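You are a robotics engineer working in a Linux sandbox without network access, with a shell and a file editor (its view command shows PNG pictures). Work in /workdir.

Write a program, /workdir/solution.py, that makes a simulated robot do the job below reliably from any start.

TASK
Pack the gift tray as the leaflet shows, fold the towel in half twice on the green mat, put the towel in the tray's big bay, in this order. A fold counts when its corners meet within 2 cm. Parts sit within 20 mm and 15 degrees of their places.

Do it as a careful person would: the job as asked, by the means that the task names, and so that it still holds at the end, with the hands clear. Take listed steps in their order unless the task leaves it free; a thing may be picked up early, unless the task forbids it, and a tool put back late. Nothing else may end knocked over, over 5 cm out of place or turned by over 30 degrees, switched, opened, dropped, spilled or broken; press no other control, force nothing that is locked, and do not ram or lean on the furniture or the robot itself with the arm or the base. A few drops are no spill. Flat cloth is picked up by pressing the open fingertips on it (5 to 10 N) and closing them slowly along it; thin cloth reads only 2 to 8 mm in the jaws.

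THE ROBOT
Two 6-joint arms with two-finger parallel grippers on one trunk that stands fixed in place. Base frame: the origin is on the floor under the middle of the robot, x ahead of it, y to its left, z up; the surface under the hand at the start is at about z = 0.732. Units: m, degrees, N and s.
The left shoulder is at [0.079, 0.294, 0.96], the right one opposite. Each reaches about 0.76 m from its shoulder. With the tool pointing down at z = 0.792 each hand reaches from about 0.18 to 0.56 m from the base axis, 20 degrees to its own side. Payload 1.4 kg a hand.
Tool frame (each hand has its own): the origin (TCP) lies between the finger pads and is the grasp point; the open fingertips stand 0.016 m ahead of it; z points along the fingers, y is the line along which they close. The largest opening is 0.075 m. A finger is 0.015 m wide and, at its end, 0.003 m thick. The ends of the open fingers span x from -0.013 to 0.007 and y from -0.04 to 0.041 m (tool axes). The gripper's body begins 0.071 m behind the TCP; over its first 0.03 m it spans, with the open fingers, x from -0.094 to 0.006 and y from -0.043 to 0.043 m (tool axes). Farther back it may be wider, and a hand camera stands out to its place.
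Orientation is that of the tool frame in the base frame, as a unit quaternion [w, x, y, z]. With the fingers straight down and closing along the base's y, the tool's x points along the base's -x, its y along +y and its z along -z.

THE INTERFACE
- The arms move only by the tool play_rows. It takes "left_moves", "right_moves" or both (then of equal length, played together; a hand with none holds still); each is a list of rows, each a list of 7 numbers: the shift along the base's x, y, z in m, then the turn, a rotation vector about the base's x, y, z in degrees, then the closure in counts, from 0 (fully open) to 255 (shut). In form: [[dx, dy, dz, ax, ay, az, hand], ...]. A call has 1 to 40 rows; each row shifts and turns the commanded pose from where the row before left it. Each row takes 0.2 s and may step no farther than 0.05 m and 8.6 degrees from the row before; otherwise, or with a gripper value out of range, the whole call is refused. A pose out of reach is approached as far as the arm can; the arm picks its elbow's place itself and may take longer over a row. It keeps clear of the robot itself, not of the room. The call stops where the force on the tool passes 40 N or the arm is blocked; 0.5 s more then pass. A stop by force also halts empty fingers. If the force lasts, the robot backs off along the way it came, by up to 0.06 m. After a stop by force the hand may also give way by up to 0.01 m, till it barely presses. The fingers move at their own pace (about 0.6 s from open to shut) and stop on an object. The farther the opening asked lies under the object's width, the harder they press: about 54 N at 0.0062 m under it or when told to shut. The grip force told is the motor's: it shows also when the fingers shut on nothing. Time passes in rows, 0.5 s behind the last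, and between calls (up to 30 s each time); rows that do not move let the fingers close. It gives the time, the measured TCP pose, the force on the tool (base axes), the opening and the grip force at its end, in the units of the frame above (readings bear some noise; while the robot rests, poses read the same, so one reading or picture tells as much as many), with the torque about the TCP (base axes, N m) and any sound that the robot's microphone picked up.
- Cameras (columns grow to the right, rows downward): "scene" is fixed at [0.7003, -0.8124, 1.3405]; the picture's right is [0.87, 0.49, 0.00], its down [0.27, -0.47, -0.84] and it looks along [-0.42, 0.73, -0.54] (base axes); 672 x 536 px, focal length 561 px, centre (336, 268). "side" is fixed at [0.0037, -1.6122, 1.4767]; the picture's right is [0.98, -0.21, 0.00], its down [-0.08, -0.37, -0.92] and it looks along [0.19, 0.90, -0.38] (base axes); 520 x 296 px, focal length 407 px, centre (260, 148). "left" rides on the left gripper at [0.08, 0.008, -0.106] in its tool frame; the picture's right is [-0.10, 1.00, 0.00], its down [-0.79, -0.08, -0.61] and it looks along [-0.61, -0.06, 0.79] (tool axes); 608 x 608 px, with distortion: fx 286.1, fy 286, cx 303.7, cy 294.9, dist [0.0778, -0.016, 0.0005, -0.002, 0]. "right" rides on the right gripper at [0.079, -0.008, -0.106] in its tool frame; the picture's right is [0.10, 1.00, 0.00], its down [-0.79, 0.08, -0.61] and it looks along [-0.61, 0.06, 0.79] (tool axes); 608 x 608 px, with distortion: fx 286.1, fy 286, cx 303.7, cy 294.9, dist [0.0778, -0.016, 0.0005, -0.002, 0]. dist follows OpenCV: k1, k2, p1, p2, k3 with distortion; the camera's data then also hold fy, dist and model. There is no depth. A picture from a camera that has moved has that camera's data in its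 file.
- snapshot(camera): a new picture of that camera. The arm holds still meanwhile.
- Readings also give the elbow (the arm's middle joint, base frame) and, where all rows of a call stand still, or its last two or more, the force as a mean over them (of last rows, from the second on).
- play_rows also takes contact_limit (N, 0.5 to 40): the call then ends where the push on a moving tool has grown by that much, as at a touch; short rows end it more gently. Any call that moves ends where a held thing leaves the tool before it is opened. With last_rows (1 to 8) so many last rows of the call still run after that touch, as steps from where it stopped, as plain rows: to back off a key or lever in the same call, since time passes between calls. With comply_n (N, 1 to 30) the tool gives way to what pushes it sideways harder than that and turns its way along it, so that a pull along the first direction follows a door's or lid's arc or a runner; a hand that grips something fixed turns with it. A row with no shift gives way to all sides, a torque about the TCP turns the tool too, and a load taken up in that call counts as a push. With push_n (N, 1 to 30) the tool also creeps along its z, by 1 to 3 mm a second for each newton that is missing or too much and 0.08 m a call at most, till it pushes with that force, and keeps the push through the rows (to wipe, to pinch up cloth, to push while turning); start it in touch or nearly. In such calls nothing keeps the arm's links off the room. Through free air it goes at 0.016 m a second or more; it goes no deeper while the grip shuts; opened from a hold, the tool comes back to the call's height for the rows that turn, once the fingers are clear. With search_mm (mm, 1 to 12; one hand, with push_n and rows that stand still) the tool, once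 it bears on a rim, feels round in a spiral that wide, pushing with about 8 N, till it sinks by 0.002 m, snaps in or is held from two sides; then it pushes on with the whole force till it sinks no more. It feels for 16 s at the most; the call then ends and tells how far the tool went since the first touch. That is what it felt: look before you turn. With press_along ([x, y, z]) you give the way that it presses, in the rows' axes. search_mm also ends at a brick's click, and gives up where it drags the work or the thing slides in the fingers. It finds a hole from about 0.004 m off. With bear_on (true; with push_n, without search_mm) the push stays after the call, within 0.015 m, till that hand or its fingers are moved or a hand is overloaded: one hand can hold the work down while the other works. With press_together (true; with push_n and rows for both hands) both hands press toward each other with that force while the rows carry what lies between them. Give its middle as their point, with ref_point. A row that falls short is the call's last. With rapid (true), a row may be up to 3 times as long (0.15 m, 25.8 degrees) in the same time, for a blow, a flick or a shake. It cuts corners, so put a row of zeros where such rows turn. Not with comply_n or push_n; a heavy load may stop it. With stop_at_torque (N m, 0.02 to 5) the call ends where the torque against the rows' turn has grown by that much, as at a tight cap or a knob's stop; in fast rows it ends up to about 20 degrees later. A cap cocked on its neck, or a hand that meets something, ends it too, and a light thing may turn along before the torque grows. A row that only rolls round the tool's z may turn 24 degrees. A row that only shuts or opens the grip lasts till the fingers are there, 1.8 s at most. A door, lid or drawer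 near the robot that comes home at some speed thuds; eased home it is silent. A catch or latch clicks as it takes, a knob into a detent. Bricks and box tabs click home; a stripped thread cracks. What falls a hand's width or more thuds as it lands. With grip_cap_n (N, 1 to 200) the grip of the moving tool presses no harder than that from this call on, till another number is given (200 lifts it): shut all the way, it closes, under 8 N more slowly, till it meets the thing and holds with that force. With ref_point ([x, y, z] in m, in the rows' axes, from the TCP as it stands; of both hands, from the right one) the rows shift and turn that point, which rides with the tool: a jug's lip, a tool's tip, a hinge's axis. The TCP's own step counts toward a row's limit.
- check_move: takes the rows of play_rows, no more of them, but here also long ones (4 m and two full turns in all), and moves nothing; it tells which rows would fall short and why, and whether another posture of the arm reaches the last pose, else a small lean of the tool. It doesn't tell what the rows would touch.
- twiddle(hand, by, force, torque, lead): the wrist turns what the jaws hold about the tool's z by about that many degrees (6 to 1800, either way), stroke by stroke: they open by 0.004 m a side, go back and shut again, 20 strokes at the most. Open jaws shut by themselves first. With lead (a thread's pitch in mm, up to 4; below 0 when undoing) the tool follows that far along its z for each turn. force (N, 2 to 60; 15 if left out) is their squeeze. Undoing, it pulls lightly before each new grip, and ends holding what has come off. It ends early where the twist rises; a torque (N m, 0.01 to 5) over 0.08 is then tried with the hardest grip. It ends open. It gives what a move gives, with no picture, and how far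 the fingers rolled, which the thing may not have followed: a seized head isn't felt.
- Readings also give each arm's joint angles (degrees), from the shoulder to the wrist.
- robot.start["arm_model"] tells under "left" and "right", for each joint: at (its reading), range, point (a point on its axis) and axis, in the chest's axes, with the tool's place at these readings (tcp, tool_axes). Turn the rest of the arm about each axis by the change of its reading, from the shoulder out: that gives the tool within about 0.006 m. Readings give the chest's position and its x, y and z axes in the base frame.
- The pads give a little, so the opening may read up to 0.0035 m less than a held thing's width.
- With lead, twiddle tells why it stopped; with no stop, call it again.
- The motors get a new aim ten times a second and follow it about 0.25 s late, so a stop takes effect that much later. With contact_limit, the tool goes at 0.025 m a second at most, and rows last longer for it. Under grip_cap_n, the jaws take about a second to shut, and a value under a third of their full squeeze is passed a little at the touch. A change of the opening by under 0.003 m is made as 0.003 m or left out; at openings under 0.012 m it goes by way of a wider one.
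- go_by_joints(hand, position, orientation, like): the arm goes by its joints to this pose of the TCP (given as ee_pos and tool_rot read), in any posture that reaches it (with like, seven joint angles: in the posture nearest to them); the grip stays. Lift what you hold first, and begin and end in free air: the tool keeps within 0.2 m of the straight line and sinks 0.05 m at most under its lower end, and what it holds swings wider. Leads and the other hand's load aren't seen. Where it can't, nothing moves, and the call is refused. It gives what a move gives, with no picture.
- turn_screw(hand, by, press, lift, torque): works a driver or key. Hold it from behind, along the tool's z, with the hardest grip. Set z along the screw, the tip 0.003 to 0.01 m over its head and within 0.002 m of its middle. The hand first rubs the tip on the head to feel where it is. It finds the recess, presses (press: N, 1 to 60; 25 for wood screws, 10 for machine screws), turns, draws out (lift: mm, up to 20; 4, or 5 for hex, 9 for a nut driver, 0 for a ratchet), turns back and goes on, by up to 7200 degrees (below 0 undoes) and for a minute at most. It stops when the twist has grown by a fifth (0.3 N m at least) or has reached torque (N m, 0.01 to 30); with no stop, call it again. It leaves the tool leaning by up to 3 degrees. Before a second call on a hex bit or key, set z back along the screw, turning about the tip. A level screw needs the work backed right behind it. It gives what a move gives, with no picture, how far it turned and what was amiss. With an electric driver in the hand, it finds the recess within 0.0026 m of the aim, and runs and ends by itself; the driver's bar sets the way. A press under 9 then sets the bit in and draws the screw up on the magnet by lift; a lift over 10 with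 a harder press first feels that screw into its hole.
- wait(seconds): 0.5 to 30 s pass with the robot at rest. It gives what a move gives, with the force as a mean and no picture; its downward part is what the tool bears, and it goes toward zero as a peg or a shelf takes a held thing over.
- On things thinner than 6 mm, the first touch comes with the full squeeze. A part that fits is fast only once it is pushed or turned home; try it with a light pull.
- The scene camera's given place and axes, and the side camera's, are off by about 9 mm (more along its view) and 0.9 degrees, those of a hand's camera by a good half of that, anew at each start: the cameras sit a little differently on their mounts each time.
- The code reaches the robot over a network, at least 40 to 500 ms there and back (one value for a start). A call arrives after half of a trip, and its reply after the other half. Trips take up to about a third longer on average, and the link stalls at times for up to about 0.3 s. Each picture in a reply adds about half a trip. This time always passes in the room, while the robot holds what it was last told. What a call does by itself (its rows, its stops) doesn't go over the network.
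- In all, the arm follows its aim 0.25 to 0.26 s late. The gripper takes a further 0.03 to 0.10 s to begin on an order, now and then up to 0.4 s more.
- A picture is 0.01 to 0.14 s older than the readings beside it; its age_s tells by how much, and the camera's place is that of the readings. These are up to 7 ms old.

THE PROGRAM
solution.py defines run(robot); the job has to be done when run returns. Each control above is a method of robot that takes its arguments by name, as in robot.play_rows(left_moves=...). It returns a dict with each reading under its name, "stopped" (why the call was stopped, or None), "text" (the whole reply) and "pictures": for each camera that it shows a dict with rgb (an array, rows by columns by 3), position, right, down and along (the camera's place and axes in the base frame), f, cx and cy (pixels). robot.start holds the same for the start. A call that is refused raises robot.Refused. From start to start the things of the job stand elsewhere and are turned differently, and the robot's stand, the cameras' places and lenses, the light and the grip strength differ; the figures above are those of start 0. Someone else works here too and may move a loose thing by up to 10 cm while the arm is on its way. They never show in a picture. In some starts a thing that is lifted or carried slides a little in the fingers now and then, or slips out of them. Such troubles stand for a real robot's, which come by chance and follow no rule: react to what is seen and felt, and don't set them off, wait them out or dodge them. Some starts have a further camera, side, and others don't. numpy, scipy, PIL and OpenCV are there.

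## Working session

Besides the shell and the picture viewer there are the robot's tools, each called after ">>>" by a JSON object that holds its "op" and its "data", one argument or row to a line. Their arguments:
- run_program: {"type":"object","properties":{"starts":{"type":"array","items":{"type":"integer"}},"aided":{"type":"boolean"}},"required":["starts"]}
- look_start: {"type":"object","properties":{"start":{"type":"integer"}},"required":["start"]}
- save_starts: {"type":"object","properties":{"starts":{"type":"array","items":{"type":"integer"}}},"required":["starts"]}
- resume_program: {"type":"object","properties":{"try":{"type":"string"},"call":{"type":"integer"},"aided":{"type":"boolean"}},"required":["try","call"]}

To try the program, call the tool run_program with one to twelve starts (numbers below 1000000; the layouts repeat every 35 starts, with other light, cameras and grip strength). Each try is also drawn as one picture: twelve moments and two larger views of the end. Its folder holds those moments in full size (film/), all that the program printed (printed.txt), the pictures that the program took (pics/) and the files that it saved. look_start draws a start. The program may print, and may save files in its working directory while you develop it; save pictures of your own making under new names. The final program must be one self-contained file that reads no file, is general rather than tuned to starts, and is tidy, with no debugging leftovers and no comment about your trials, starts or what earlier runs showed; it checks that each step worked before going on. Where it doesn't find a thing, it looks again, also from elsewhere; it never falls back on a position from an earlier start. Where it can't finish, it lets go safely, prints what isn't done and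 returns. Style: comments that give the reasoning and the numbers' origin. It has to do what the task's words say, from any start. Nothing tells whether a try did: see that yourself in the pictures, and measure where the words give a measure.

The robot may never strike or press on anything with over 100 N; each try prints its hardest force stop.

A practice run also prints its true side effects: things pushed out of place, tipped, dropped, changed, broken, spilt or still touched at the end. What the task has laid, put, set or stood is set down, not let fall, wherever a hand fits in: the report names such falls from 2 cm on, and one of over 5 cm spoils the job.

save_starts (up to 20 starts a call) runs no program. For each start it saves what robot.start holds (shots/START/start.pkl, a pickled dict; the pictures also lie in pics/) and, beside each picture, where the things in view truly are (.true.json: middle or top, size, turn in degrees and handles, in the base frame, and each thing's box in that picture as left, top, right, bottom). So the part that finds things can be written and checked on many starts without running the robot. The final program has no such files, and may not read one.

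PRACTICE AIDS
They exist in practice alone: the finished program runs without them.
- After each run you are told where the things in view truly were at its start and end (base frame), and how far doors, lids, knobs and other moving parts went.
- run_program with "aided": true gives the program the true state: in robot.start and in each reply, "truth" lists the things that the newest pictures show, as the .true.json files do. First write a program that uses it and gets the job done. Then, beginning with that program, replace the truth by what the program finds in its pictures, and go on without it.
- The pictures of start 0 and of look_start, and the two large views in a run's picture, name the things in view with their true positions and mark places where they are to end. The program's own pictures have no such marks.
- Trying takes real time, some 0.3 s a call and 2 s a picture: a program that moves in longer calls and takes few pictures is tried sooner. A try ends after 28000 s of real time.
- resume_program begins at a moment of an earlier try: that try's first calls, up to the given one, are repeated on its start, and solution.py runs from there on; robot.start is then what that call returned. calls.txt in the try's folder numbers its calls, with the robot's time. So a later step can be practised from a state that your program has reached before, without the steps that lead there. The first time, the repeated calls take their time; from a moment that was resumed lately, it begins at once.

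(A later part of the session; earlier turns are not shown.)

```bash
cd /workdir; ls; wc -l src/*.py; cat src/k_towel.py
```

```text
data
dev
mont.py
pics
runs
shots
solution.py
src
src_020
src_024
start0
tools_list.py
   215 src/a_geom.py
   409 src/b_calib.py
   148 src/c_parts.py
    76 src/d_space.py
   225 src/e_arms.py
   115 src/f_survey.py
   220 src/g_sight.py
   249 src/h_scene.py
   218 src/i_plan.py
   215 src/j_pack.py
   229 src/k_towel.py
  2319 total


# ---------------------------------------------------------------------------------------------
# The towel
# ---------------------------------------------------------------------------------------------

LAYER = 0.0033           # the thickness of one layer of the towel
OUTSIDE = 0.008          # the outer fingertip lands on the mat this far beyond the edge it pinches
PRESS = 7                # N, in the middle of the range that picks up flat cloth
# By the number of layers: how far from the corner the edge is pinched, the opening it takes to
# gather all the layers, and the least that the jaws read when they hold them.
Bite = collections.namedtuple("Bite", "inset opening least")
BITES = {1: Bite(0.030, 0.032, 0.0015), 2: Bite(0.040, 0.046, 0.0052), 4: Bite(0.045, 0.066, 0.0080)}


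def cloth_evidence(views, points):
    """At each point, how many more views show the towel than the mat, the table or the tray."""
    total = 0.0
    for view in views:
        ground = view.green | view.table | view.wood
        white = ~ground & (view.brightness > np.median(view.brightness[view.blue] if view.blue.any() else 765))
        total = total + sample(np.float32(view.clear * (1.0 * (view.blue | white) - ground)), view.project(points))
    return total


def find_edge(views, point, outward):
    """Where the towel ends along a line through a point, within 4 cm of it; None if not in sight."""
    along, aside = np.mgrid[-80:81, -24:25] * 0.0005
    strip = point + along[..., None] * outward + aside[..., None] * np.cross(UP, outward)
    # A thick edge is best measured from straight above.
    for view in sorted(views, key=lambda view: abs(unit(point - view.camera[:3, 3]) @ outward)):
        evidence = cloth_evidence([view], strip).mean(1)
        k = evidence.cumsum().argmax()
        if 8 <= k < len(evidence) - 9 and evidence[k - 8:k].mean() > 0.3 and evidence[k + 1:k + 9].mean() < -0.3:
            return point + (along[k, 0] + 0.00025) * outward
    return None


def hop(start, end, height):
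    """Tool poses that take a pinched edge over: low, so that the layer below is not dragged along."""
    length = np.linalg.norm((end - start)[:2, 3])
    return [shifted(blend(start, end, share), min(height, 1.2 * share * length, 0.9 * (1 - share) * length) * UP)
            for share in np.linspace(0, 1, 25)[1:]]


class Towel:
    """The towel on the mat: a rectangle with its x away from the robot, of one or more layers."""

    def __init__(self, scene):
        self.scene, self.arms, self.space = scene, scene.arms, scene.space()
        self.layers, self.frame, self.half, self.views = 1, scene.arms.calibration.mat, TOWEL_HALF, []

    # ---- Seeing it

    def measure(self):
        """Look at the towel from above and fit the rectangle to it."""
        mat, z = self.arms.calibration.mat, MAT_Z + 0.001 + self.layers * LAYER / 2
        spots = [carry(self.frame, (0, share * self.half[1], 0)) for share in (0.6, -0.6)]
        self.views = [view for view in (self.scene.look_at(spot, 0.28, steep=True) for spot in spots) if view]
        grid = Grid(-MAT_HALF - 0.04, MAT_HALF + 0.04, 0.002)
        points = carry(mat, np.dstack([grid.points, np.full(grid.shape, z - MAT_Z)]))
        labels, count = ndimage.label(opened(cloth_evidence(self.views, points) > 0.5, 4))
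        if not count:
            raise Trouble("the towel was not found on the mat")
        cells = grid.points[labels == 1 + np.bincount(labels.ravel())[1:].argmax()]
        yaw = wrap(cv2.minAreaRect(np.float32(cells))[2], 90)
        low, high = np.percentile(cells @ rot_z(yaw)[:2, :2], (0.5, 99.5), axis=0)
        self.frame = mat @ flat_pose(0, 0, z - MAT_Z, yaw) @ flat_pose(*(low + high) / 2, 0, 0)
        self.half = (high - low) / 2

    def edge_point(self, outward, along, views=None):
        """The point on the edge that faces `outward`, a bite's inset short of the corner at `along`.

        Both are axes of the towel, as (x, y). Edges that are out of sight are taken from the rectangle.
        """
        inset, axes = BITES[self.layers].inset, self.frame[:3, :2]
        corner = carry(self.frame, np.r_[np.add(outward, along) * self.half, 0])
        point = corner - inset * axes @ along
        for origin, normal in ((corner - 0.02 * axes @ outward, axes @ along), (point, axes @ outward)):
            found = find_edge(self.views if views is None else views, origin, normal)
            point = point if found is None else point + found - origin
        return point

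    # ---- Holding it

    def usable(self, hand, tool, opening):
        """Whether the arm can come down to this pose at the cloth."""
        path = self.arms.reach(hand, [shifted(tool, height * UP) for height in (0.0, 0.008, 0.05)], room=3.0)
        return path is not None and all(self.arms.headroom(hand, joints, self.space, margin, opening) > 0
                                        for joints, margin in zip(path[1:], (0.004, TRAVEL_MARGIN)))

    def pinch_pose(self, hand, outward, along, skews):
        """The pose in which a hand pinches an edge, facing along it, and its skew.

        The hand is banked so that one fingertip is on the mat and the other on the cloth. It is
        tilted, and turned outwards by a skew, as far as the arm needs to reach.
        """
        opening, side = BITES[self.layers].opening, np.cross(along, outward)
        point, bank = self.edge_point(outward, along), math.degrees(math.asin(self.layers * LAYER / opening))
        for skew, tilt in sorted(itertools.product(skews, range(-24, 45, 4)), key=lambda a: a[0] + 1.2 * abs(a[1] - 8)):
            closing = rot_z(-side * skew) @ self.frame[:3, :2] @ outward
            tool = tip_pose(point + (OUTSIDE - opening / 2) * closing,
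                            math.degrees(math.atan2(closing[1], closing[0])) + 90 * side, tilt, side * bank)
            if self.usable(hand, tool, opening):
                return tool, skew
        raise Trouble(f"the {hand} hand cannot reach the towel's edge")

    def pinch(self, outward, corners, tools):
        """Gather an edge between the fingertips and lift it a little; tells whether all hands hold it."""
        arms, bite, hands = self.arms, BITES[self.layers], list(tools)
        for hand in HANDS:
            if hand not in hands:
                arms.travel(hand, PARKED[hand], self.space)
        for hand, along in corners.items():
            arms.travel(hand, arms.reach(hand, [shifted(tools[hand], 0.05 * UP)])[0], self.space, bite.opening)
            planned = self.edge_point(outward, along)
            seen = find_edge([self.scene.look(hand)], planned, self.frame[:3, :2] @ outward)
            if seen is None or np.linalg.norm(seen - planned) > 0.012:
                return False
            tools[hand] = shifted(tools[hand], seen - planned)
        for height in (0.008, 0.008, 0.0):
            arms.move({hand: [shifted(tool, height * UP)] for hand, tool in tools.items()}, pace=0.3)
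        # The press stays while the jaws shut, unless a stop ends it. They shut by 4 mm a row.
        arms.grip(hands, bite.opening, rows=5, push_n=PRESS)
        for press in ({}, {"push_n": PRESS}, {"push_n": PRESS}):
            if not arms.grip(hands, 0.0, rows=2 + int(max(arms.opening[hand] for hand in hands) / 0.004), **press):
                break
            arms.asked_opening.update({hand: arms.opening[hand] for hand in hands})
        arms.grip(hands, 0.0, rows=2)
        arms.move({hand: [shifted(arms.tool(hand), 0.025 * UP)] for hand in hands}, pace=0.3)
        if self.holds(hands):
            return True
        self.let_go(tools)
        return False

    def holds(self, hands):
        return all(self.arms.opening[hand] > BITES[self.layers].least for hand in hands)

    def let_go(self, tools):
        """Lay the pinched cloth down at these poses, open the jaws slowly and rise from it."""
        arms = self.arms
        for _ in range(2):
            arms.move({hand: [tool] for hand, tool in tools.items()}, pace=0.3)
        arms.grip(list(tools), min(BITES[self.layers].opening + 0.012, OPEN), rows=4)
        for hand in tools:
            arms.rise(hand, 0.07, pace=0.4)

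    # ---- Folding it

    def landing_pose(self, hand, outward, along, start, skew, height):
        """The pose in which a hand lays the edge it has pinched on the opposite one.

        Turned over, the cloth has its skew mirrored. The hand leans so that the edge falls outwards.
        """
        bite, side, direction = BITES[self.layers], np.cross(along, outward), self.frame[:3, :2] @ outward
        # The fingertips hold the cloth a bite from its edge; rounding into the jaws takes up 10 mm.
        point = self.edge_point(-outward, along) + (bite.opening - OUTSIDE - 0.010) * direction
        point += (0.006 + self.layers * LAYER / 2) * UP
        heading = math.degrees(math.atan2(direction[1], direction[0]))
        options = itertools.product(range(-10, 50, 5), range(-40, 25, 5), range(-24, 45, 4))
        for turn, bank, tilt in sorted(options, key=lambda a: 1.5 * abs(a[0] - skew) + abs(a[1] - 15) + abs(a[2] - 8)):
            tool = tip_pose(point, heading + side * (90 + turn), tilt, -side * bank)
            if self.usable(hand, tool, 0.03) and self.arms.reach(hand, hop(start, tool, height), -1.0) is not None:
                return tool
        raise Trouble(f"the {hand} hand cannot lay the towel's edge down")

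    def fold(self, outward, corners, skews, height, bias):
        """Take the edge that faces `outward` over to the opposite one; each hand holds one corner."""
        arms, outward = self.arms, np.array(outward)
        for _ in range(4):
            starts, ends = {}, {}
            for hand, along in corners.items():
                starts[hand], skew = self.pinch_pose(hand, outward, along, skews)
                ends[hand] = self.landing_pose(hand, outward, along, starts[hand], skew, height)
            targets = {hand: self.edge_point(-outward, along) for hand, along in corners.items()}
            if self.pinch(outward, corners, starts):
                break
            self.measure()
        else:
            raise Trouble("the towel could not be pinched")
        paths = {hand: hop(arms.tool(hand), ends[hand], height) for hand in corners}
        arms.move({hand: path[:17] for hand, path in paths.items()}, pace=0.4)
        # The lower layer slides on the mat as it is pinched and lifted, so see where it is now.
        views = [self.scene.look(hand) for hand in corners]
        shifts = {hand: self.edge_point(-outward, along, views) - targets[hand] for hand, along in corners.items()}
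        direction = self.frame[:3, :2] @ outward
        common = np.mean([shift - (shift @ direction) * direction for shift in shifts.values()], axis=0)
        for hand, shift in shifts.items():
            shift = common + (shift @ direction) * direction + self.frame[:3, :2] @ bias
            paths[hand] = [shifted(tool, share * shift) for tool, share in zip(paths[hand][17:], np.linspace(0.4, 1, 7))]
        arms.move(paths, pace=0.3)
        self.let_go({hand: path[-1] for hand, path in paths.items()})
        self.frame = shifted(self.frame, -direction * (self.half @ np.abs(outward)) / 2)
        self.layers, self.half = 2 * self.layers, self.half * (1 - np.abs(outward) / 2)
        self.measure()

    # ---- Putting it in the tray

    def hanging_pose(self, point, heading):
        """The most upright pose in which the right hand holds the towel at this point."""
        for tilt, bank in sorted(itertools.product(range(-20, 50, 5), range(-45, 46, 5)), key=lambda a: abs(a[0] - 5) + abs(a[1])):
            tool = tip_pose(point, heading, tilt, bank)
            joints = self.arms.reach("right", [tool], room=4.0)
            if joints is not None and self.arms.headroom("right", joints[0], self.space, 0.004, 0.012) > 0:
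                return tool
        raise Trouble("the right hand cannot carry the towel to the tray")

    def stow(self):
        """Pinch all four corners, so they stay together, and lay the hanging towel along the bay."""
        arms, outward, corners = self.arms, np.array((0, -1)), {"right": (-1, 0)}
        for _ in range(4):
            tools = {"right": self.pinch_pose("right", outward, corners["right"], [0])[0]}
            if self.pinch(outward, corners, tools):
                break
            self.measure()
        else:
            raise Trouble("the folded towel could not be pinched")
        tray, inset = arms.calibration.tray, BITES[self.layers].inset
        peeled = self.hanging_pose(self.edge_point(outward, corners["right"]) + self.frame[:3, :3] @ (0, 0.13, 0.2), yaw_of(self.frame))
        y = 0.09 - self.half[0] + inset
        over, touching, laid = (self.hanging_pose(carry(tray, point), yaw_of(tray) + 90)
                                for point in ((-0.085, y + 0.02, 0.205), (-0.085, y + 0.02, 0.155), (0.045, y, 0.03)))
        path = pose_line(arms.tool("right"), peeled)[1:]
        arms.move({"right": path[:len(path) // 3]}, pace=0.4)
        self.scene.look("right")
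        arms.move({"right": path[len(path) // 3:]}, pace=0.4)
        arms.follow({"right": joint_line(arms.joints["right"], arms.reach("right", [over])[0])}, pace=0.4)
        arms.move({"right": pose_line(over, touching, laid)[1:]}, pace=0.3)
        self.let_go({"right": laid})
```

```bash
cd /workdir; cat dev/aid.py dev/spy.py dev/e12.py dev/e10.py; cat dev/build.py
```

```text
# ---- development harness (never part of the final program)
import pickle, time, traceback
np.set_printoptions(linewidth=220,suppress=True,precision=4)
def out(*a):
    with open('out.txt','a') as f: print(*a,file=f)
class Tap:
    """logs calls and keeps pictures"""
    def __init__(s,robot):
        s.robot=robot; s.start=robot.start; s.Refused=robot.Refused; s.log=[]; s.last=robot.start; s.T={}; s.n=0; s.t0=time.time(); s.note(robot.start)
    def note(s,r):
        T=r.get('truth') or []; T=T['things'] if isinstance(T,dict) else T
        for t in T: s.T[t['name']]=t
        return T
    def play_rows(s,**k):
        t=time.time(); r=s.robot.play_rows(**k); s.last=r; s.n+=1
        hs=[h for h in HANDS if h+'_moves' in k]
        out('#%d t%.1f (%.0f+%.1f)'%(s.n,r['t'],t-s.t0,time.time()-t),len(k[hs[0]+'_moves']),{a:b for a,b in k.items() if 'moves' not in a} or '',*[x for h in hs for x in (h[0],r[h+'_ee_pos'],np.delete(r[h+'_joint angles'],2).round().astype(int),'F',r[h+'_contact_force'],'w',r[h+'_gripper_width'],r[h+'_grasp_force'])],r['stopped'] or '', [l for l in r['text'].split('\n') if 'sound' in l.lower() or 'heard' in l.lower()] or '')
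        return r
    def snapshot(s,camera):
        t=time.time(); r=s.robot.snapshot(camera=camera); s.n+=1; T=s.note(r)
        s.log.append(dict(n=s.n,cam=camera,pic=dict(r['pictures'][camera]),truth=T,read={k:v for k,v in s.last.items() if k not in('pictures','truth','text')}))
        out('#%d snap'%s.n,camera,'idx',len(s.log)-1,'(%.1f)'%(time.time()-t))
        return r
    def save(s,**extra):
        pickle.dump(dict(log=s.log,T=s.T,**extra),open('log.pkl','wb'))
_pic=Arms.picture
def _picture(self,hand):
    v=_pic(self,hand); self.robot.log[-1].update(joints=v.joints,slack=v.slack,opening=v.opening,view=None); return v
Arms.picture=_picture
def gauge(arms,T):
    m=T['green mat']; return arms.calibration.mat@inverse(flat_pose(*m['top'][:2],MAT_Z,wrap(m['yaw']+90,180)))
NAMES=['blue left-foot slide','blue right-foot slide','soap bar','nail brush','bubble bath']
def run(robot):
    tap=Tap(robot); arms=Arms(tap)
    try: arms=experiment(tap,arms) or arms
    except Exception: out(traceback.format_exc()); print(traceback.format_exc()[-1200:])
    tap.save(state=arms.calibration.state,cov=arms.calibration.covariance,gains=arms.gains)
def checkpoint(tap,obj):
    class P(pickle.Pickler):
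        def persistent_id(s,o):
            if o is tap: return 'tap'
            if isinstance(o,type) and o.__name__ in globals() and globals()[o.__name__] is o: return 'cls:'+o.__name__
    with open('ck_%d.pkl'%tap.n,'wb') as f: P(f).dump((obj,tap.T))
    out('CHECKPOINT',tap.n)
def restore(tap,run,n):
    class U(pickle.Unpickler):
        def persistent_load(s,p): return tap if p=='tap' else globals()[p[4:]]
    obj,T=U(open(f'/workdir/runs/{run}/ck_{n}.pkl','rb')).load(); tap.T={**T,**tap.T}; tap.n=n; return obj
# ---- logs what the program believes against the truth (if aided)
def part_truth(tap,arms,part,like=None):
    n=NAMES[['left slide','right slide','soap','brush','bottle'].index(part.name)]; t=tap.T.get(n)
    if t is None or 'green mat' not in tap.T: return None,{}
    F=gauge(arms,tap.T)@flat_pose(*t['centre'][:2],t['foot_top_z'][0],t['yaw']+(90 if 'slide' in n else 0))
    if like is not None:
        F=min((F@flat_pose(0,0,0,u-part.turns[0]) for u in (part.turns if len(part.turns)<4 else range(360))),key=lambda f:gap(f,like)[1])
    return F,t
def show(F): return 'None' if F is None else '(%.0f,%.0f,%.0f|%.0f t%.0f)'%(*F[:3,3]*1e3,yaw_of(F),np.degrees(np.arccos(np.clip(F[2,2],-1,1))))
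def perr(sc,part,P):
    if P is None: return 'LOST'
    F,t=part_truth(sc.arms.robot,sc.arms,part,P)
    if F is None: return show(P)
    e=(carry(P,part.middle)-carry(gauge(sc.arms,sc.arms.robot.T),t['centre']))*1e3
    return '%s err %s yaw %.0f truetilt %d'%(show(P),e.round().astype(int),yaw_of(inverse(F)@P),t['tilt'])
def spy(cls,name,after):
    f=getattr(cls,name)
    def g(self,*a,**k):
        t=time.process_time(); r=f(self,*a,**k); after(self,a,r,time.process_time()-t); return r
    setattr(cls,name,g)
def _mark(sc,part,kind,prior):
    sc.arms.robot.log[-1].update(part=part.name,kind=kind,prior=prior,state=sc.arms.calibration.state.copy())
_last={}
spy(Scene,'match',lambda s,a,r,t:_last.__setitem__(a[0].name,r))
spy(Scene,'look',lambda s,a,r,t:s.arms.robot.log[-1].update(camera=r.camera,tool=r.tool,state=s.arms.calibration.state.copy(),poses={p.name:p.pose for p in s.parts}))
spy(Scene,'recheck',lambda s,a,r,t:(_mark(s,a[0],'rest',a[0].pose),out('RECHECK',a[0].name,r,perr(s,a[0],a[0].pose),'q%.2f s%.2f'%_last[a[0].name][2:],[(p.name,'q%.2f s%.2f'%_last[p.name][2:]) for p in s.parts if p.pose is None] or '')))
spy(Scene,'search',lambda s,a,r,t:out('SEARCHED',a[0].name,perr(s,a[0],a[0].pose),'%.0fs'%t))
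spy(Scene,'examine',lambda s,a,r,t:out('EXAMINED',a[0].name,r,a[1].round(3)))
spy(Scene,"inspect",lambda s,a,r,t:out("INSPECTED",a[0].name,perr(s,a[0],a[0].pose),s.is_packed(a[0])))
spy(Scene,"follow_tray",lambda s,a,r,t:out("!TRAY",show(s.arms.calibration.tray)))
spy(Planner,"tug",lambda s,a,r,t:out("TUG",s.part.name,r and (r[0],r[2])))
spy(Scene,'explore',lambda s,a,r,t:[out('FOUND',p.name,perr(s,p,p.pose)) for p in s.parts]+[out('explore %.0fs'%t)])
def _slid(m,a,r,t):
    P=m.arms.tool(m.hand)@m.held; _mark(m.scene,m.part,'held',P); q=_last[m.part.name]
    out('SLID' if r else 'INHAND',m.part.name,perr(m.scene,m.part,P),'q%.2f s%.2f'%q[2:],'w',m.arms.opening[m.hand])
spy(Move,'has_slid',_slid)
for _n in ('approach','close','carry','lower','deliver'): spy(Move,_n,lambda m,a,r,t,_n=_n:r or out('FAILED',_n,m.part.name))
spy(Part,'lose',lambda p,a,r,t:out('LOSE',p.name,p.hint.round(3)))
def _plan(P,a,pl,t):
    part=P.part
    if not pl: return out('PLAN NONE',part.name)
    g=part.grips[pl.grip]; T=part.pose@g
    out('PLAN',part.name,pl.hand,'c%.1f'%pl.cost,'tilt%d'%np.degrees(np.arcsin(-T[2,0])),'pin',((g[:3,3]+g[:3,:3]@PINCH)*1e3).round(),'hd%d'%np.degrees(np.arctan2(-g[0,1],g[1,1])),'w%d o%d'%(part.width(pl.grip)*1e3,pl.opening*1e3),'goal',show(pl.goal),'%.1fs'%t)
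spy(Planner,'next_move',_plan)
def report(tap,sc):
    tap.snapshot('scene')
    for p in sc.parts:
        F,t=part_truth(tap,sc.arms,p)
        if F is not None: F=inverse(sc.arms.calibration.tray)@F; print(p.name,((F[:2,3]-p.place)*1e3).round(),round(yaw_of(F)),end='; ')
def tcorners(tap,arms,label=''):
    t=tap.T['towel']; G=gauge(arms,tap.T); c=carry(G,np.array(t.get('own_corners') or t['corners']))
    L=carry(inverse(arms.calibration.mat),c)*1e3; d=lambda i,j:(L[i]-L[j])[:2].round().astype(int).tolist()
    out('TOWEL',label,L.round().astype(int).tolist(),'c1-c0',d(1,0),'c2-c3',d(2,3),'c2-c0',d(2,0),'c3-c0',d(3,0),'spread %.0f'%max(np.linalg.norm(a-b) for a in L for b in L))
    return L
def _meas(T,a,r,t):
    f=inverse(T.arms.calibration.mat)@T.frame; out('MEASURED',T.layers,(f[:2,3]*1e3).round(),round(yaw_of(f),1),(T.half*2e3).round()); tcorners(T.arms.robot,T.arms,'m%d'%T.layers)
    T.arms.robot.log[-1].update(towel=(T.layers,T.frame,T.half))
spy(Towel,'measure',_meas)
spy(Towel,'pinch',lambda T,a,r,t:out('PINCH' if r else '!PINCH FAILED',T.layers,[T.arms.opening[h] for h in a[2]]))
def _pose(T,a,r,t,n):
    R=(r[0] if isinstance(r,tuple) else r); out(n,a[0] if isinstance(a[0],str) else '',(carry(inverse(T.arms.calibration.mat),carry(R,(0,0,.016)))*1e3).round(),'z',R[:3,2].round(2),'y',R[:3,1].round(2))
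for _n in ('pinch_pose','landing_pose','hanging_pose'): spy(Towel,_n,lambda T,a,r,t,_n=_n:_pose(T,a,r,t,_n))
_look=Scene.look
def _tl(s,h):
    v=_look(s,h)
    if getattr(s,'tw',0) and s.arms.opening[h]<.015: tcorners(s.arms.robot,s.arms,'held'); out('  tip',(carry(inverse(s.arms.calibration.mat),carry(v.tool,(0,0,.016)))*1e3).round())
    return v
Scene.look=_tl
def towel_part(tap,sc):
    arms=sc.arms; sc.tw=1; T=Towel(sc); T.measure(); checkpoint(tap,T)
    T.fold((1,0),{'right':(0,-1),'left':(0,1)},range(0,50,5),.055,(0,-.005)); checkpoint(tap,T); L=tcorners(tap,arms); print('F1',(L[1]-L[0])[:2].round(),(L[2]-L[3])[:2].round(),end=' ')
    T.fold((0,1),{'left':(-1,0)},[0],.08,(0,0)); checkpoint(tap,T); L=tcorners(tap,arms); print('F2',(L[1:]-L[0])[:,:2].round().tolist(),end=' ')
    T.stow(); sc.look_at(carry(arms.calibration.tray,(0,.09,0)),.28,steep=True); L=tcorners(tap,arms,'stowed'); print('S',(L[1:]-L[0])[:,:2].round().tolist(),round(max(np.linalg.norm(a-b) for a in L for b in L)))
    for h in HANDS: sc.go(h,PARKED[h])
def experiment(tap,arms):
    sc=Scene(arms); sc.explore(); towel_part(tap,sc)
def experiment(tap,arms):
    sc=Scene(arms); sc.explore(); checkpoint(tap,sc)
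    for p in sc.parts:
        try: pack(sc,p)
        except Trouble as e: out('TROUBLE',e); print(e)
        except Exception: out(traceback.format_exc()); print(traceback.format_exc()[-500:]); break
        checkpoint(tap,sc)
    for h in HANDS: sc.go(h,PARKED[h])
    report(tap,sc)
import glob,sys
def source(upto='z'):
    return ''.join(open(f).read() for f in sorted(glob.glob('/workdir/src/[a-z]_*.py')) if f.split('/')[-1][0]<=upto)
def load(upto='z'):
    import types; m=types.ModuleType('sol'); sys.modules['sol']=m; open('/workdir/dev/_sol.py','w').write(source(upto)); exec(compile(source(upto),'/workdir/dev/_sol.py','exec'),m.__dict__); return m
if __name__=='__main__':
    s=source()
    for f in sys.argv[1:]: s+='\n'+open('/workdir/dev/'+f).read()
    open('/workdir/solution.py','w').write(s)
```

```bash
cd /workdir; cat src/a_geom.py src/d_space.py
```

```text
"""Pack the bath-set gift tray, fold the towel twice and lay it in the tray's big bay.

The readings put a hand up to some degrees off, so the program first calibrates both arms and
their cameras on the mat and the tray, and then plans in true coordinates (m, degrees).
"""
import collections
import copy
import functools
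import itertools
import math

import cv2
import numpy as np
from scipy import ndimage, spatial

HANDS = ("left", "right")
UP = np.array([0.0, 0.0, 1.0])

# Sizes of the things of the job. Heights are above the floor.
TABLE_Z = 0.730
MAT_Z = 0.732
MAT_HALF = np.array([0.160, 0.210])
TRAY_HALF = np.array([0.135, 0.185])
TRAY_TOP_Z = 0.766
TRAY_FLOOR_Z = 0.735


class Trouble(Exception):
    """A step of the job could not be done."""


# ---------------------------------------------------------------------------------------------
# Poses and kinematics
# ---------------------------------------------------------------------------------------------

def rotation(vector):
    return cv2.Rodrigues(np.radians(np.asarray(vector, float)))[0]


def rotation_vector(matrix):
    return np.degrees(cv2.Rodrigues(np.ascontiguousarray(matrix))[0].ravel())


def rot_x(angle):
    c, s = math.cos(math.radians(angle)), math.sin(math.radians(angle))
    return np.array([[1, 0, 0], [0, c, -s], [0, s, c]])


def rot_y(angle):
    c, s = math.cos(math.radians(angle)), math.sin(math.radians(angle))
    return np.array([[c, 0, s], [0, 1, 0], [-s, 0, c]])


def rot_z(angle):
    c, s = math.cos(math.radians(angle)), math.sin(math.radians(angle))
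    return np.array([[c, -s, 0], [s, c, 0], [0, 0, 1]])


def wrap(angle, period=360.0):
    return (angle + period / 2) % period - period / 2


def unit(vector):
    return vector / np.maximum(np.linalg.norm(vector, axis=-1, keepdims=True), 1e-12)


def pose(position, axes=None):
    result = np.eye(4)
    result[:3, 3] = position
    if axes is not None:
        result[:3, :3] = axes
    return result


def flat_pose(x, y, z, yaw):
    return pose((x, y, z), rot_z(yaw))


def yaw_of(frame):
    return math.degrees(math.atan2(frame[1, 0], frame[0, 0]))


def inverse(frame):
    return pose(-frame[:3, :3].T @ frame[:3, 3], frame[:3, :3].T)


def carry(frame, points):
    """Points given in a frame, in that frame's parent."""
    return np.asarray(points, float) @ frame[:3, :3].T + frame[:3, 3]


def shifted(frame, shift):
    return pose(frame[:3, 3] + shift, frame[:3, :3])


def blend(a, b, share):
    turn = rotation(share * rotation_vector(b[:3, :3] @ a[:3, :3].T))
    return pose(a[:3, 3] + share * (b[:3, 3] - a[:3, 3]), turn @ a[:3, :3])


def gap(a, b):
    """Distance and angle between two poses."""
    return (np.linalg.norm(b[:3, 3] - a[:3, 3]),
            np.linalg.norm(rotation_vector(b[:3, :3] @ a[:3, :3].T)))


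def box_corners(low, high):
    return np.array(list(itertools.product(*zip(low, high))), float)


def box_surface(low, high, spacing):
    """Points on the faces of a box."""
    lines = [np.linspace(a, b, 2 + int((b - a) / spacing)) for a, b in zip(low, high)]
    points = np.stack(np.meshgrid(*lines, indexing="ij"), -1).reshape(-1, 3)
    return points[(np.isclose(points, low) | np.isclose(points, high)).any(1)]


def tool_axes(heading, tilt, bank=0.0):
    """Fingers down, the camera looking towards `heading`, the fingers tilted that way by `tilt`.

    Without bank the closing line stays level, so both fingertips are equally high.
    """
    return rot_z(heading) @ rot_y(-tilt) @ rot_x(bank) @ np.diag([-1.0, 1.0, -1.0])


def tip_pose(point, heading, tilt, bank=0.0):
    """The tool's pose with the middle between its fingertips' lower edges at this point."""
    axes = tool_axes(heading, tilt, bank)
    return pose(point - axes @ (np.clip(tilt, -3, 3) * 0.001, 0, FINGERTIP_Z), axes)


# Link lengths and joint ranges as arm_model gives them (its locked third joint is left out).
SHOULDER_OFFSET, UPPER_ARM, FOREARM, WRIST_LINK = 0.020, 0.2640, 0.2522, 0.0740
FOREARM_BEND = 13.75
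TCP_FROM_WRIST = np.array([0.0437, 0.0, 0.1663])
JOINT_RANGE = np.array([[-148, 173], [-88, 118], [2, 175], [-88, 88], [2, 178], [-118, 118]], float)
MIRROR = {"left": -1.0, "right": 1.0}
ARM_BASE = {"left": np.array([0.06, 0.30, 0.96]), "right": np.array([0.06, -0.30, 0.96])}


def arm_chain(hand, joints):
    """The tool's pose, a point on each joint's axis, and each joint's axis."""
    side = MIRROR[hand]
    plane = rot_z(side * joints[0])
    shoulder = ARM_BASE[hand] + plane[:, 0] * SHOULDER_OFFSET
    elbow = shoulder + plane @ rot_y(joints[1])[:, 2] * UPPER_ARM
    pitch = elbow + plane @ rot_y(joints[1] + joints[2] - FOREARM_BEND)[:, 2] * FOREARM
    link = plane @ rot_y(joints[1] + joints[2] + joints[3])
    wrist = pitch + link[:, 2] * WRIST_LINK
    axes = link @ rot_x(side * (joints[4] - 90)) @ rot_z(side * joints[5])
    across = plane[:, 1]
    return (pose(wrist + axes @ TCP_FROM_WRIST, axes),
            np.array([ARM_BASE[hand], shoulder, elbow, pitch, wrist, wrist]),
            np.array([side * UP, across, across, across, side * link[:, 0], side * axes[:, 2]]))


def solve_arm(hand, tools):
    """The joint angles (elbow up) for one tool pose or an array of them; NaN where too far away."""
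    side = MIRROR[hand]
    x, y, z = np.moveaxis(tools[..., :3, 3] - tools[..., :3, :3] @ TCP_FROM_WRIST - ARM_BASE[hand], -1, 0)
    bearing = np.arctan2(y, x)
    # The tool's axes as seen in the arm's own upright plane.
    c, s = np.cos(bearing)[..., None], np.sin(bearing)[..., None]
    ahead = c * tools[..., 0, :3] + s * tools[..., 1, :3]
    aside = c * tools[..., 1, :3] - s * tools[..., 0, :3]
    pitch = np.arctan2(ahead[..., 2], tools[..., 2, 2]) % (2 * np.pi)
    swing = -np.arcsin(np.clip(aside[..., 2], -1, 1))
    roll = np.arctan2(aside[..., 0], aside[..., 1])
    out = np.hypot(x, y) - SHOULDER_OFFSET - WRIST_LINK * np.sin(pitch)
    up = z - WRIST_LINK * np.cos(pitch)
    cosine = (out ** 2 + up ** 2 - UPPER_ARM ** 2 - FOREARM ** 2) / (2 * UPPER_ARM * FOREARM)
    bend = np.arccos(np.where(np.abs(cosine) <= 1, cosine, np.nan))
    shoulder = np.arctan2(out, up) - np.arctan2(FOREARM * np.sin(bend), UPPER_ARM + FOREARM * cosine)
    elbow = bend + math.radians(FOREARM_BEND)
    return np.degrees(np.stack([side * bearing, shoulder, elbow, pitch - shoulder - elbow,
                                np.pi / 2 + side * swing, side * roll], -1))


def joint_room(joints):
    """Degrees to the nearest joint limit.

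    An elbow within 16 degrees of straight counts as one: there the arm swings and misreads forces.
    """
    room = np.minimum(joints - JOINT_RANGE[:, 0], JOINT_RANGE[:, 1] - joints).min(-1)
    return np.nan_to_num(np.minimum(room, joints[..., 2] - FOREARM_BEND - 16), nan=-180.0)


def gravity_torques(tool, points, axes):
    """Rough torque of the arm's own weight about each joint (N m), from masses of a light arm."""
    masses = np.array([1.2, 0.5, 0.6, 0.4, 0.4, 0.7])
    places = np.array([(points[1] + points[2]) / 2, points[2], (points[2] + points[3]) / 2,
                       points[3], points[4], points[4] + tool[:3, :3] @ (0.01, 0.0, 0.07)])
    beyond = np.arange(6) >= np.array([0, 0, 2, 4, 5, 5])[:, None]
    lever = (beyond * masses) @ places - (beyond @ masses)[:, None] * points
    return 9.81 * (lever[:, 0] * axes[:, 1] - lever[:, 1] * axes[:, 0])


# One finger, seen from the side and from the camera (tool axes, stereo from two openings):
# for each z, the x of its flaring far edge and its thickness. Its near edge is straight.
FINGER_NEAR_X = 0.0055
FINGERTIP_Z = 0.016
FINGER_Z = np.array([16, 10, 2, -4, -9, -14, -20, -26, -34, -42, -49, -55, -60]) * 1e-3
FINGER_FAR_X = np.array([-6, -10.5, -18.5, -24, -28.5, -33.5, -38, -44, -53, -64, -77, -90, -92]) * 1e-3
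FINGER_THICKNESS = np.array([3.2, 3.9, 5.3, 6.4, 7.3, 8.6, 10.3, 12.8, 16.3, 19.0, 21.8, 23.6, 24]) * 1e-3
FINGER_PAD = 0.001      # the visible inner face lies this far behind the opening that is read
OPEN = 0.075


def finger_points(opening, side):
    """Corners of one finger's cross-sections: (section, corner, xyz), outer corners first."""
    inner = np.full_like(FINGER_Z, side * (opening / 2 + FINGER_PAD))
    outer = side * (opening / 2 + FINGER_THICKNESS)
    near = np.full_like(FINGER_Z, FINGER_NEAR_X)
    return np.stack([np.c_[near, outer, FINGER_Z], np.c_[FINGER_FAR_X, outer, FINGER_Z],
                     np.c_[FINGER_FAR_X, inner, FINGER_Z], np.c_[near, inner, FINGER_Z]], axis=1)


# ---------------------------------------------------------------------------------------------
# Free space
# ---------------------------------------------------------------------------------------------

# The gripper's body and its camera (tool axes), each with 3 mm to spare.
GRIPPER_POINTS = np.vstack([box_surface((-0.097, -0.046, -0.104), (0.009, 0.046, -0.055), 0.018),
                            box_surface((0.065, -0.026, -0.131), (0.105, 0.026, -0.093), 0.014)])
# The wrist's motors and the links are 34 mm in radius at most; balls of 44 mm stand in for them.
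LINK_BALL = 0.044 * unit(box_surface((-1, -1, -1), (1, 1, 1), 1.5))


@functools.lru_cache(maxsize=None)
def hand_points(opening):
    """Points on the fingers and the gripper, in the tool frame."""
    levels = np.arange(FINGERTIP_Z, -0.072, -0.003)
    points = [GRIPPER_POINTS]
    for side in (-1, 1):
        corners = finger_points(opening, side).reshape(len(FINGER_Z), -1)
        corners = np.array([np.interp(-levels, -FINGER_Z, column) for column in corners.T])
        corners = corners.T.reshape(-1, 4, 3)
        points += [corners.reshape(-1, 3), corners[::2, :2].mean(1), corners[::2, 2:].mean(1)]
    return np.vstack(points)


def link_points(hand, joints):
    """Points around the forearm and the wrist."""
    tool, points, axes = arm_chain(hand, joints)
    elbow, pitch, wrist = points[2:5]
    outward = -MIRROR[hand] * axes[4]       # the fifth joint's housing juts out this way
    centres = [elbow + (pitch - elbow) * share for share in (0, 0.25, 0.5, 0.75)]
    centres += [pitch + 0.012 * axes[3], pitch - 0.012 * axes[3], wrist,
                wrist + 0.04 * tool[:3, 2], wrist + 0.075 * outward]
    return (np.array(centres)[:, None] + LINK_BALL).reshape(-1, 3)


FINE_GRID = Grid((0.1, -0.8), (0.9, 0.75), 0.001)
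# The platform on which the arms stand, and their feet, as far as the robot keeps clear of them.
ROBOT_SOLIDS = [box_corners((0.0, -0.43, 0.79), (0.165, 0.43, 0.85)),
                box_corners((0.0, 0.24, 0.85), (0.135, 0.36, 1.0)),
                box_corners((0.0, -0.36, 0.85), (0.135, -0.24, 1.0))]
# The tray's floor, its four walls and its two dividers (mm, from the middle of its floor).
TRAY_SOLIDS = [box_corners(low, high) * 1e-3 for low, high in (
    ((-135, -185, -5), (135, 185, 0)),
    ((-135, -185, 0), (-130, 185, 31)), ((130, -185, 0), (135, 185, 31)),
    ((-135, -185, 0), (135, -180, 31)), ((-135, 180, 0), (135, 185, 31)),
    ((-135, -4.5, 0), (135, 0, 31)), ((70, -185, 0), (74, 0, 31)))]
# Another job's things, up to 62 mm high, lie from 5 cm to the right of the tray on.
NEIGHBOURS = box_corners((-0.2, -0.6, 0), (0.2, -0.235, 0.065))
TOWEL_HALF = np.array([0.131, 0.191])
TOWEL_Z = 0.7365


class Space:
    """The room as a map of heights, with convex solids standing in it."""

    def __init__(self, solids):
        self.heights = np.full(FINE_GRID.shape, TABLE_Z, np.float32)
        for corners in solids:
            low, high = FINE_GRID.index(corners.min(0)), FINE_GRID.index(corners.max(0))
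            window = np.s_[low[0]:high[0] + 1, low[1]:high[1] + 1]
            cells = FINE_GRID.points[window]
            covered = np.zeros(cells.shape[:2], np.uint8)
            fill_hull(covered, (corners[:, :2] - cells[0, 0])[:, ::-1] / FINE_GRID.cell, 1)
            faces = spatial.ConvexHull(corners).equations
            faces = faces[faces[:, 2] > 0.1]
            tops = (-(cells @ faces[:, :2].T + faces[:, 3]) / faces[:, 2]).min(-1)
            self.heights[window] = np.maximum(self.heights[window], covered * tops)
        self.widened = {}

    def headroom(self, points, margin):
        """How far the lowest of the points stays above whatever is within `margin` of it."""
        if margin not in self.widened:
            self.widened[margin] = cv2.dilate(self.heights, disc(round(margin / FINE_GRID.cell)))
        return (points[..., 2] - self.widened[margin][FINE_GRID.index(points)]).min()
```

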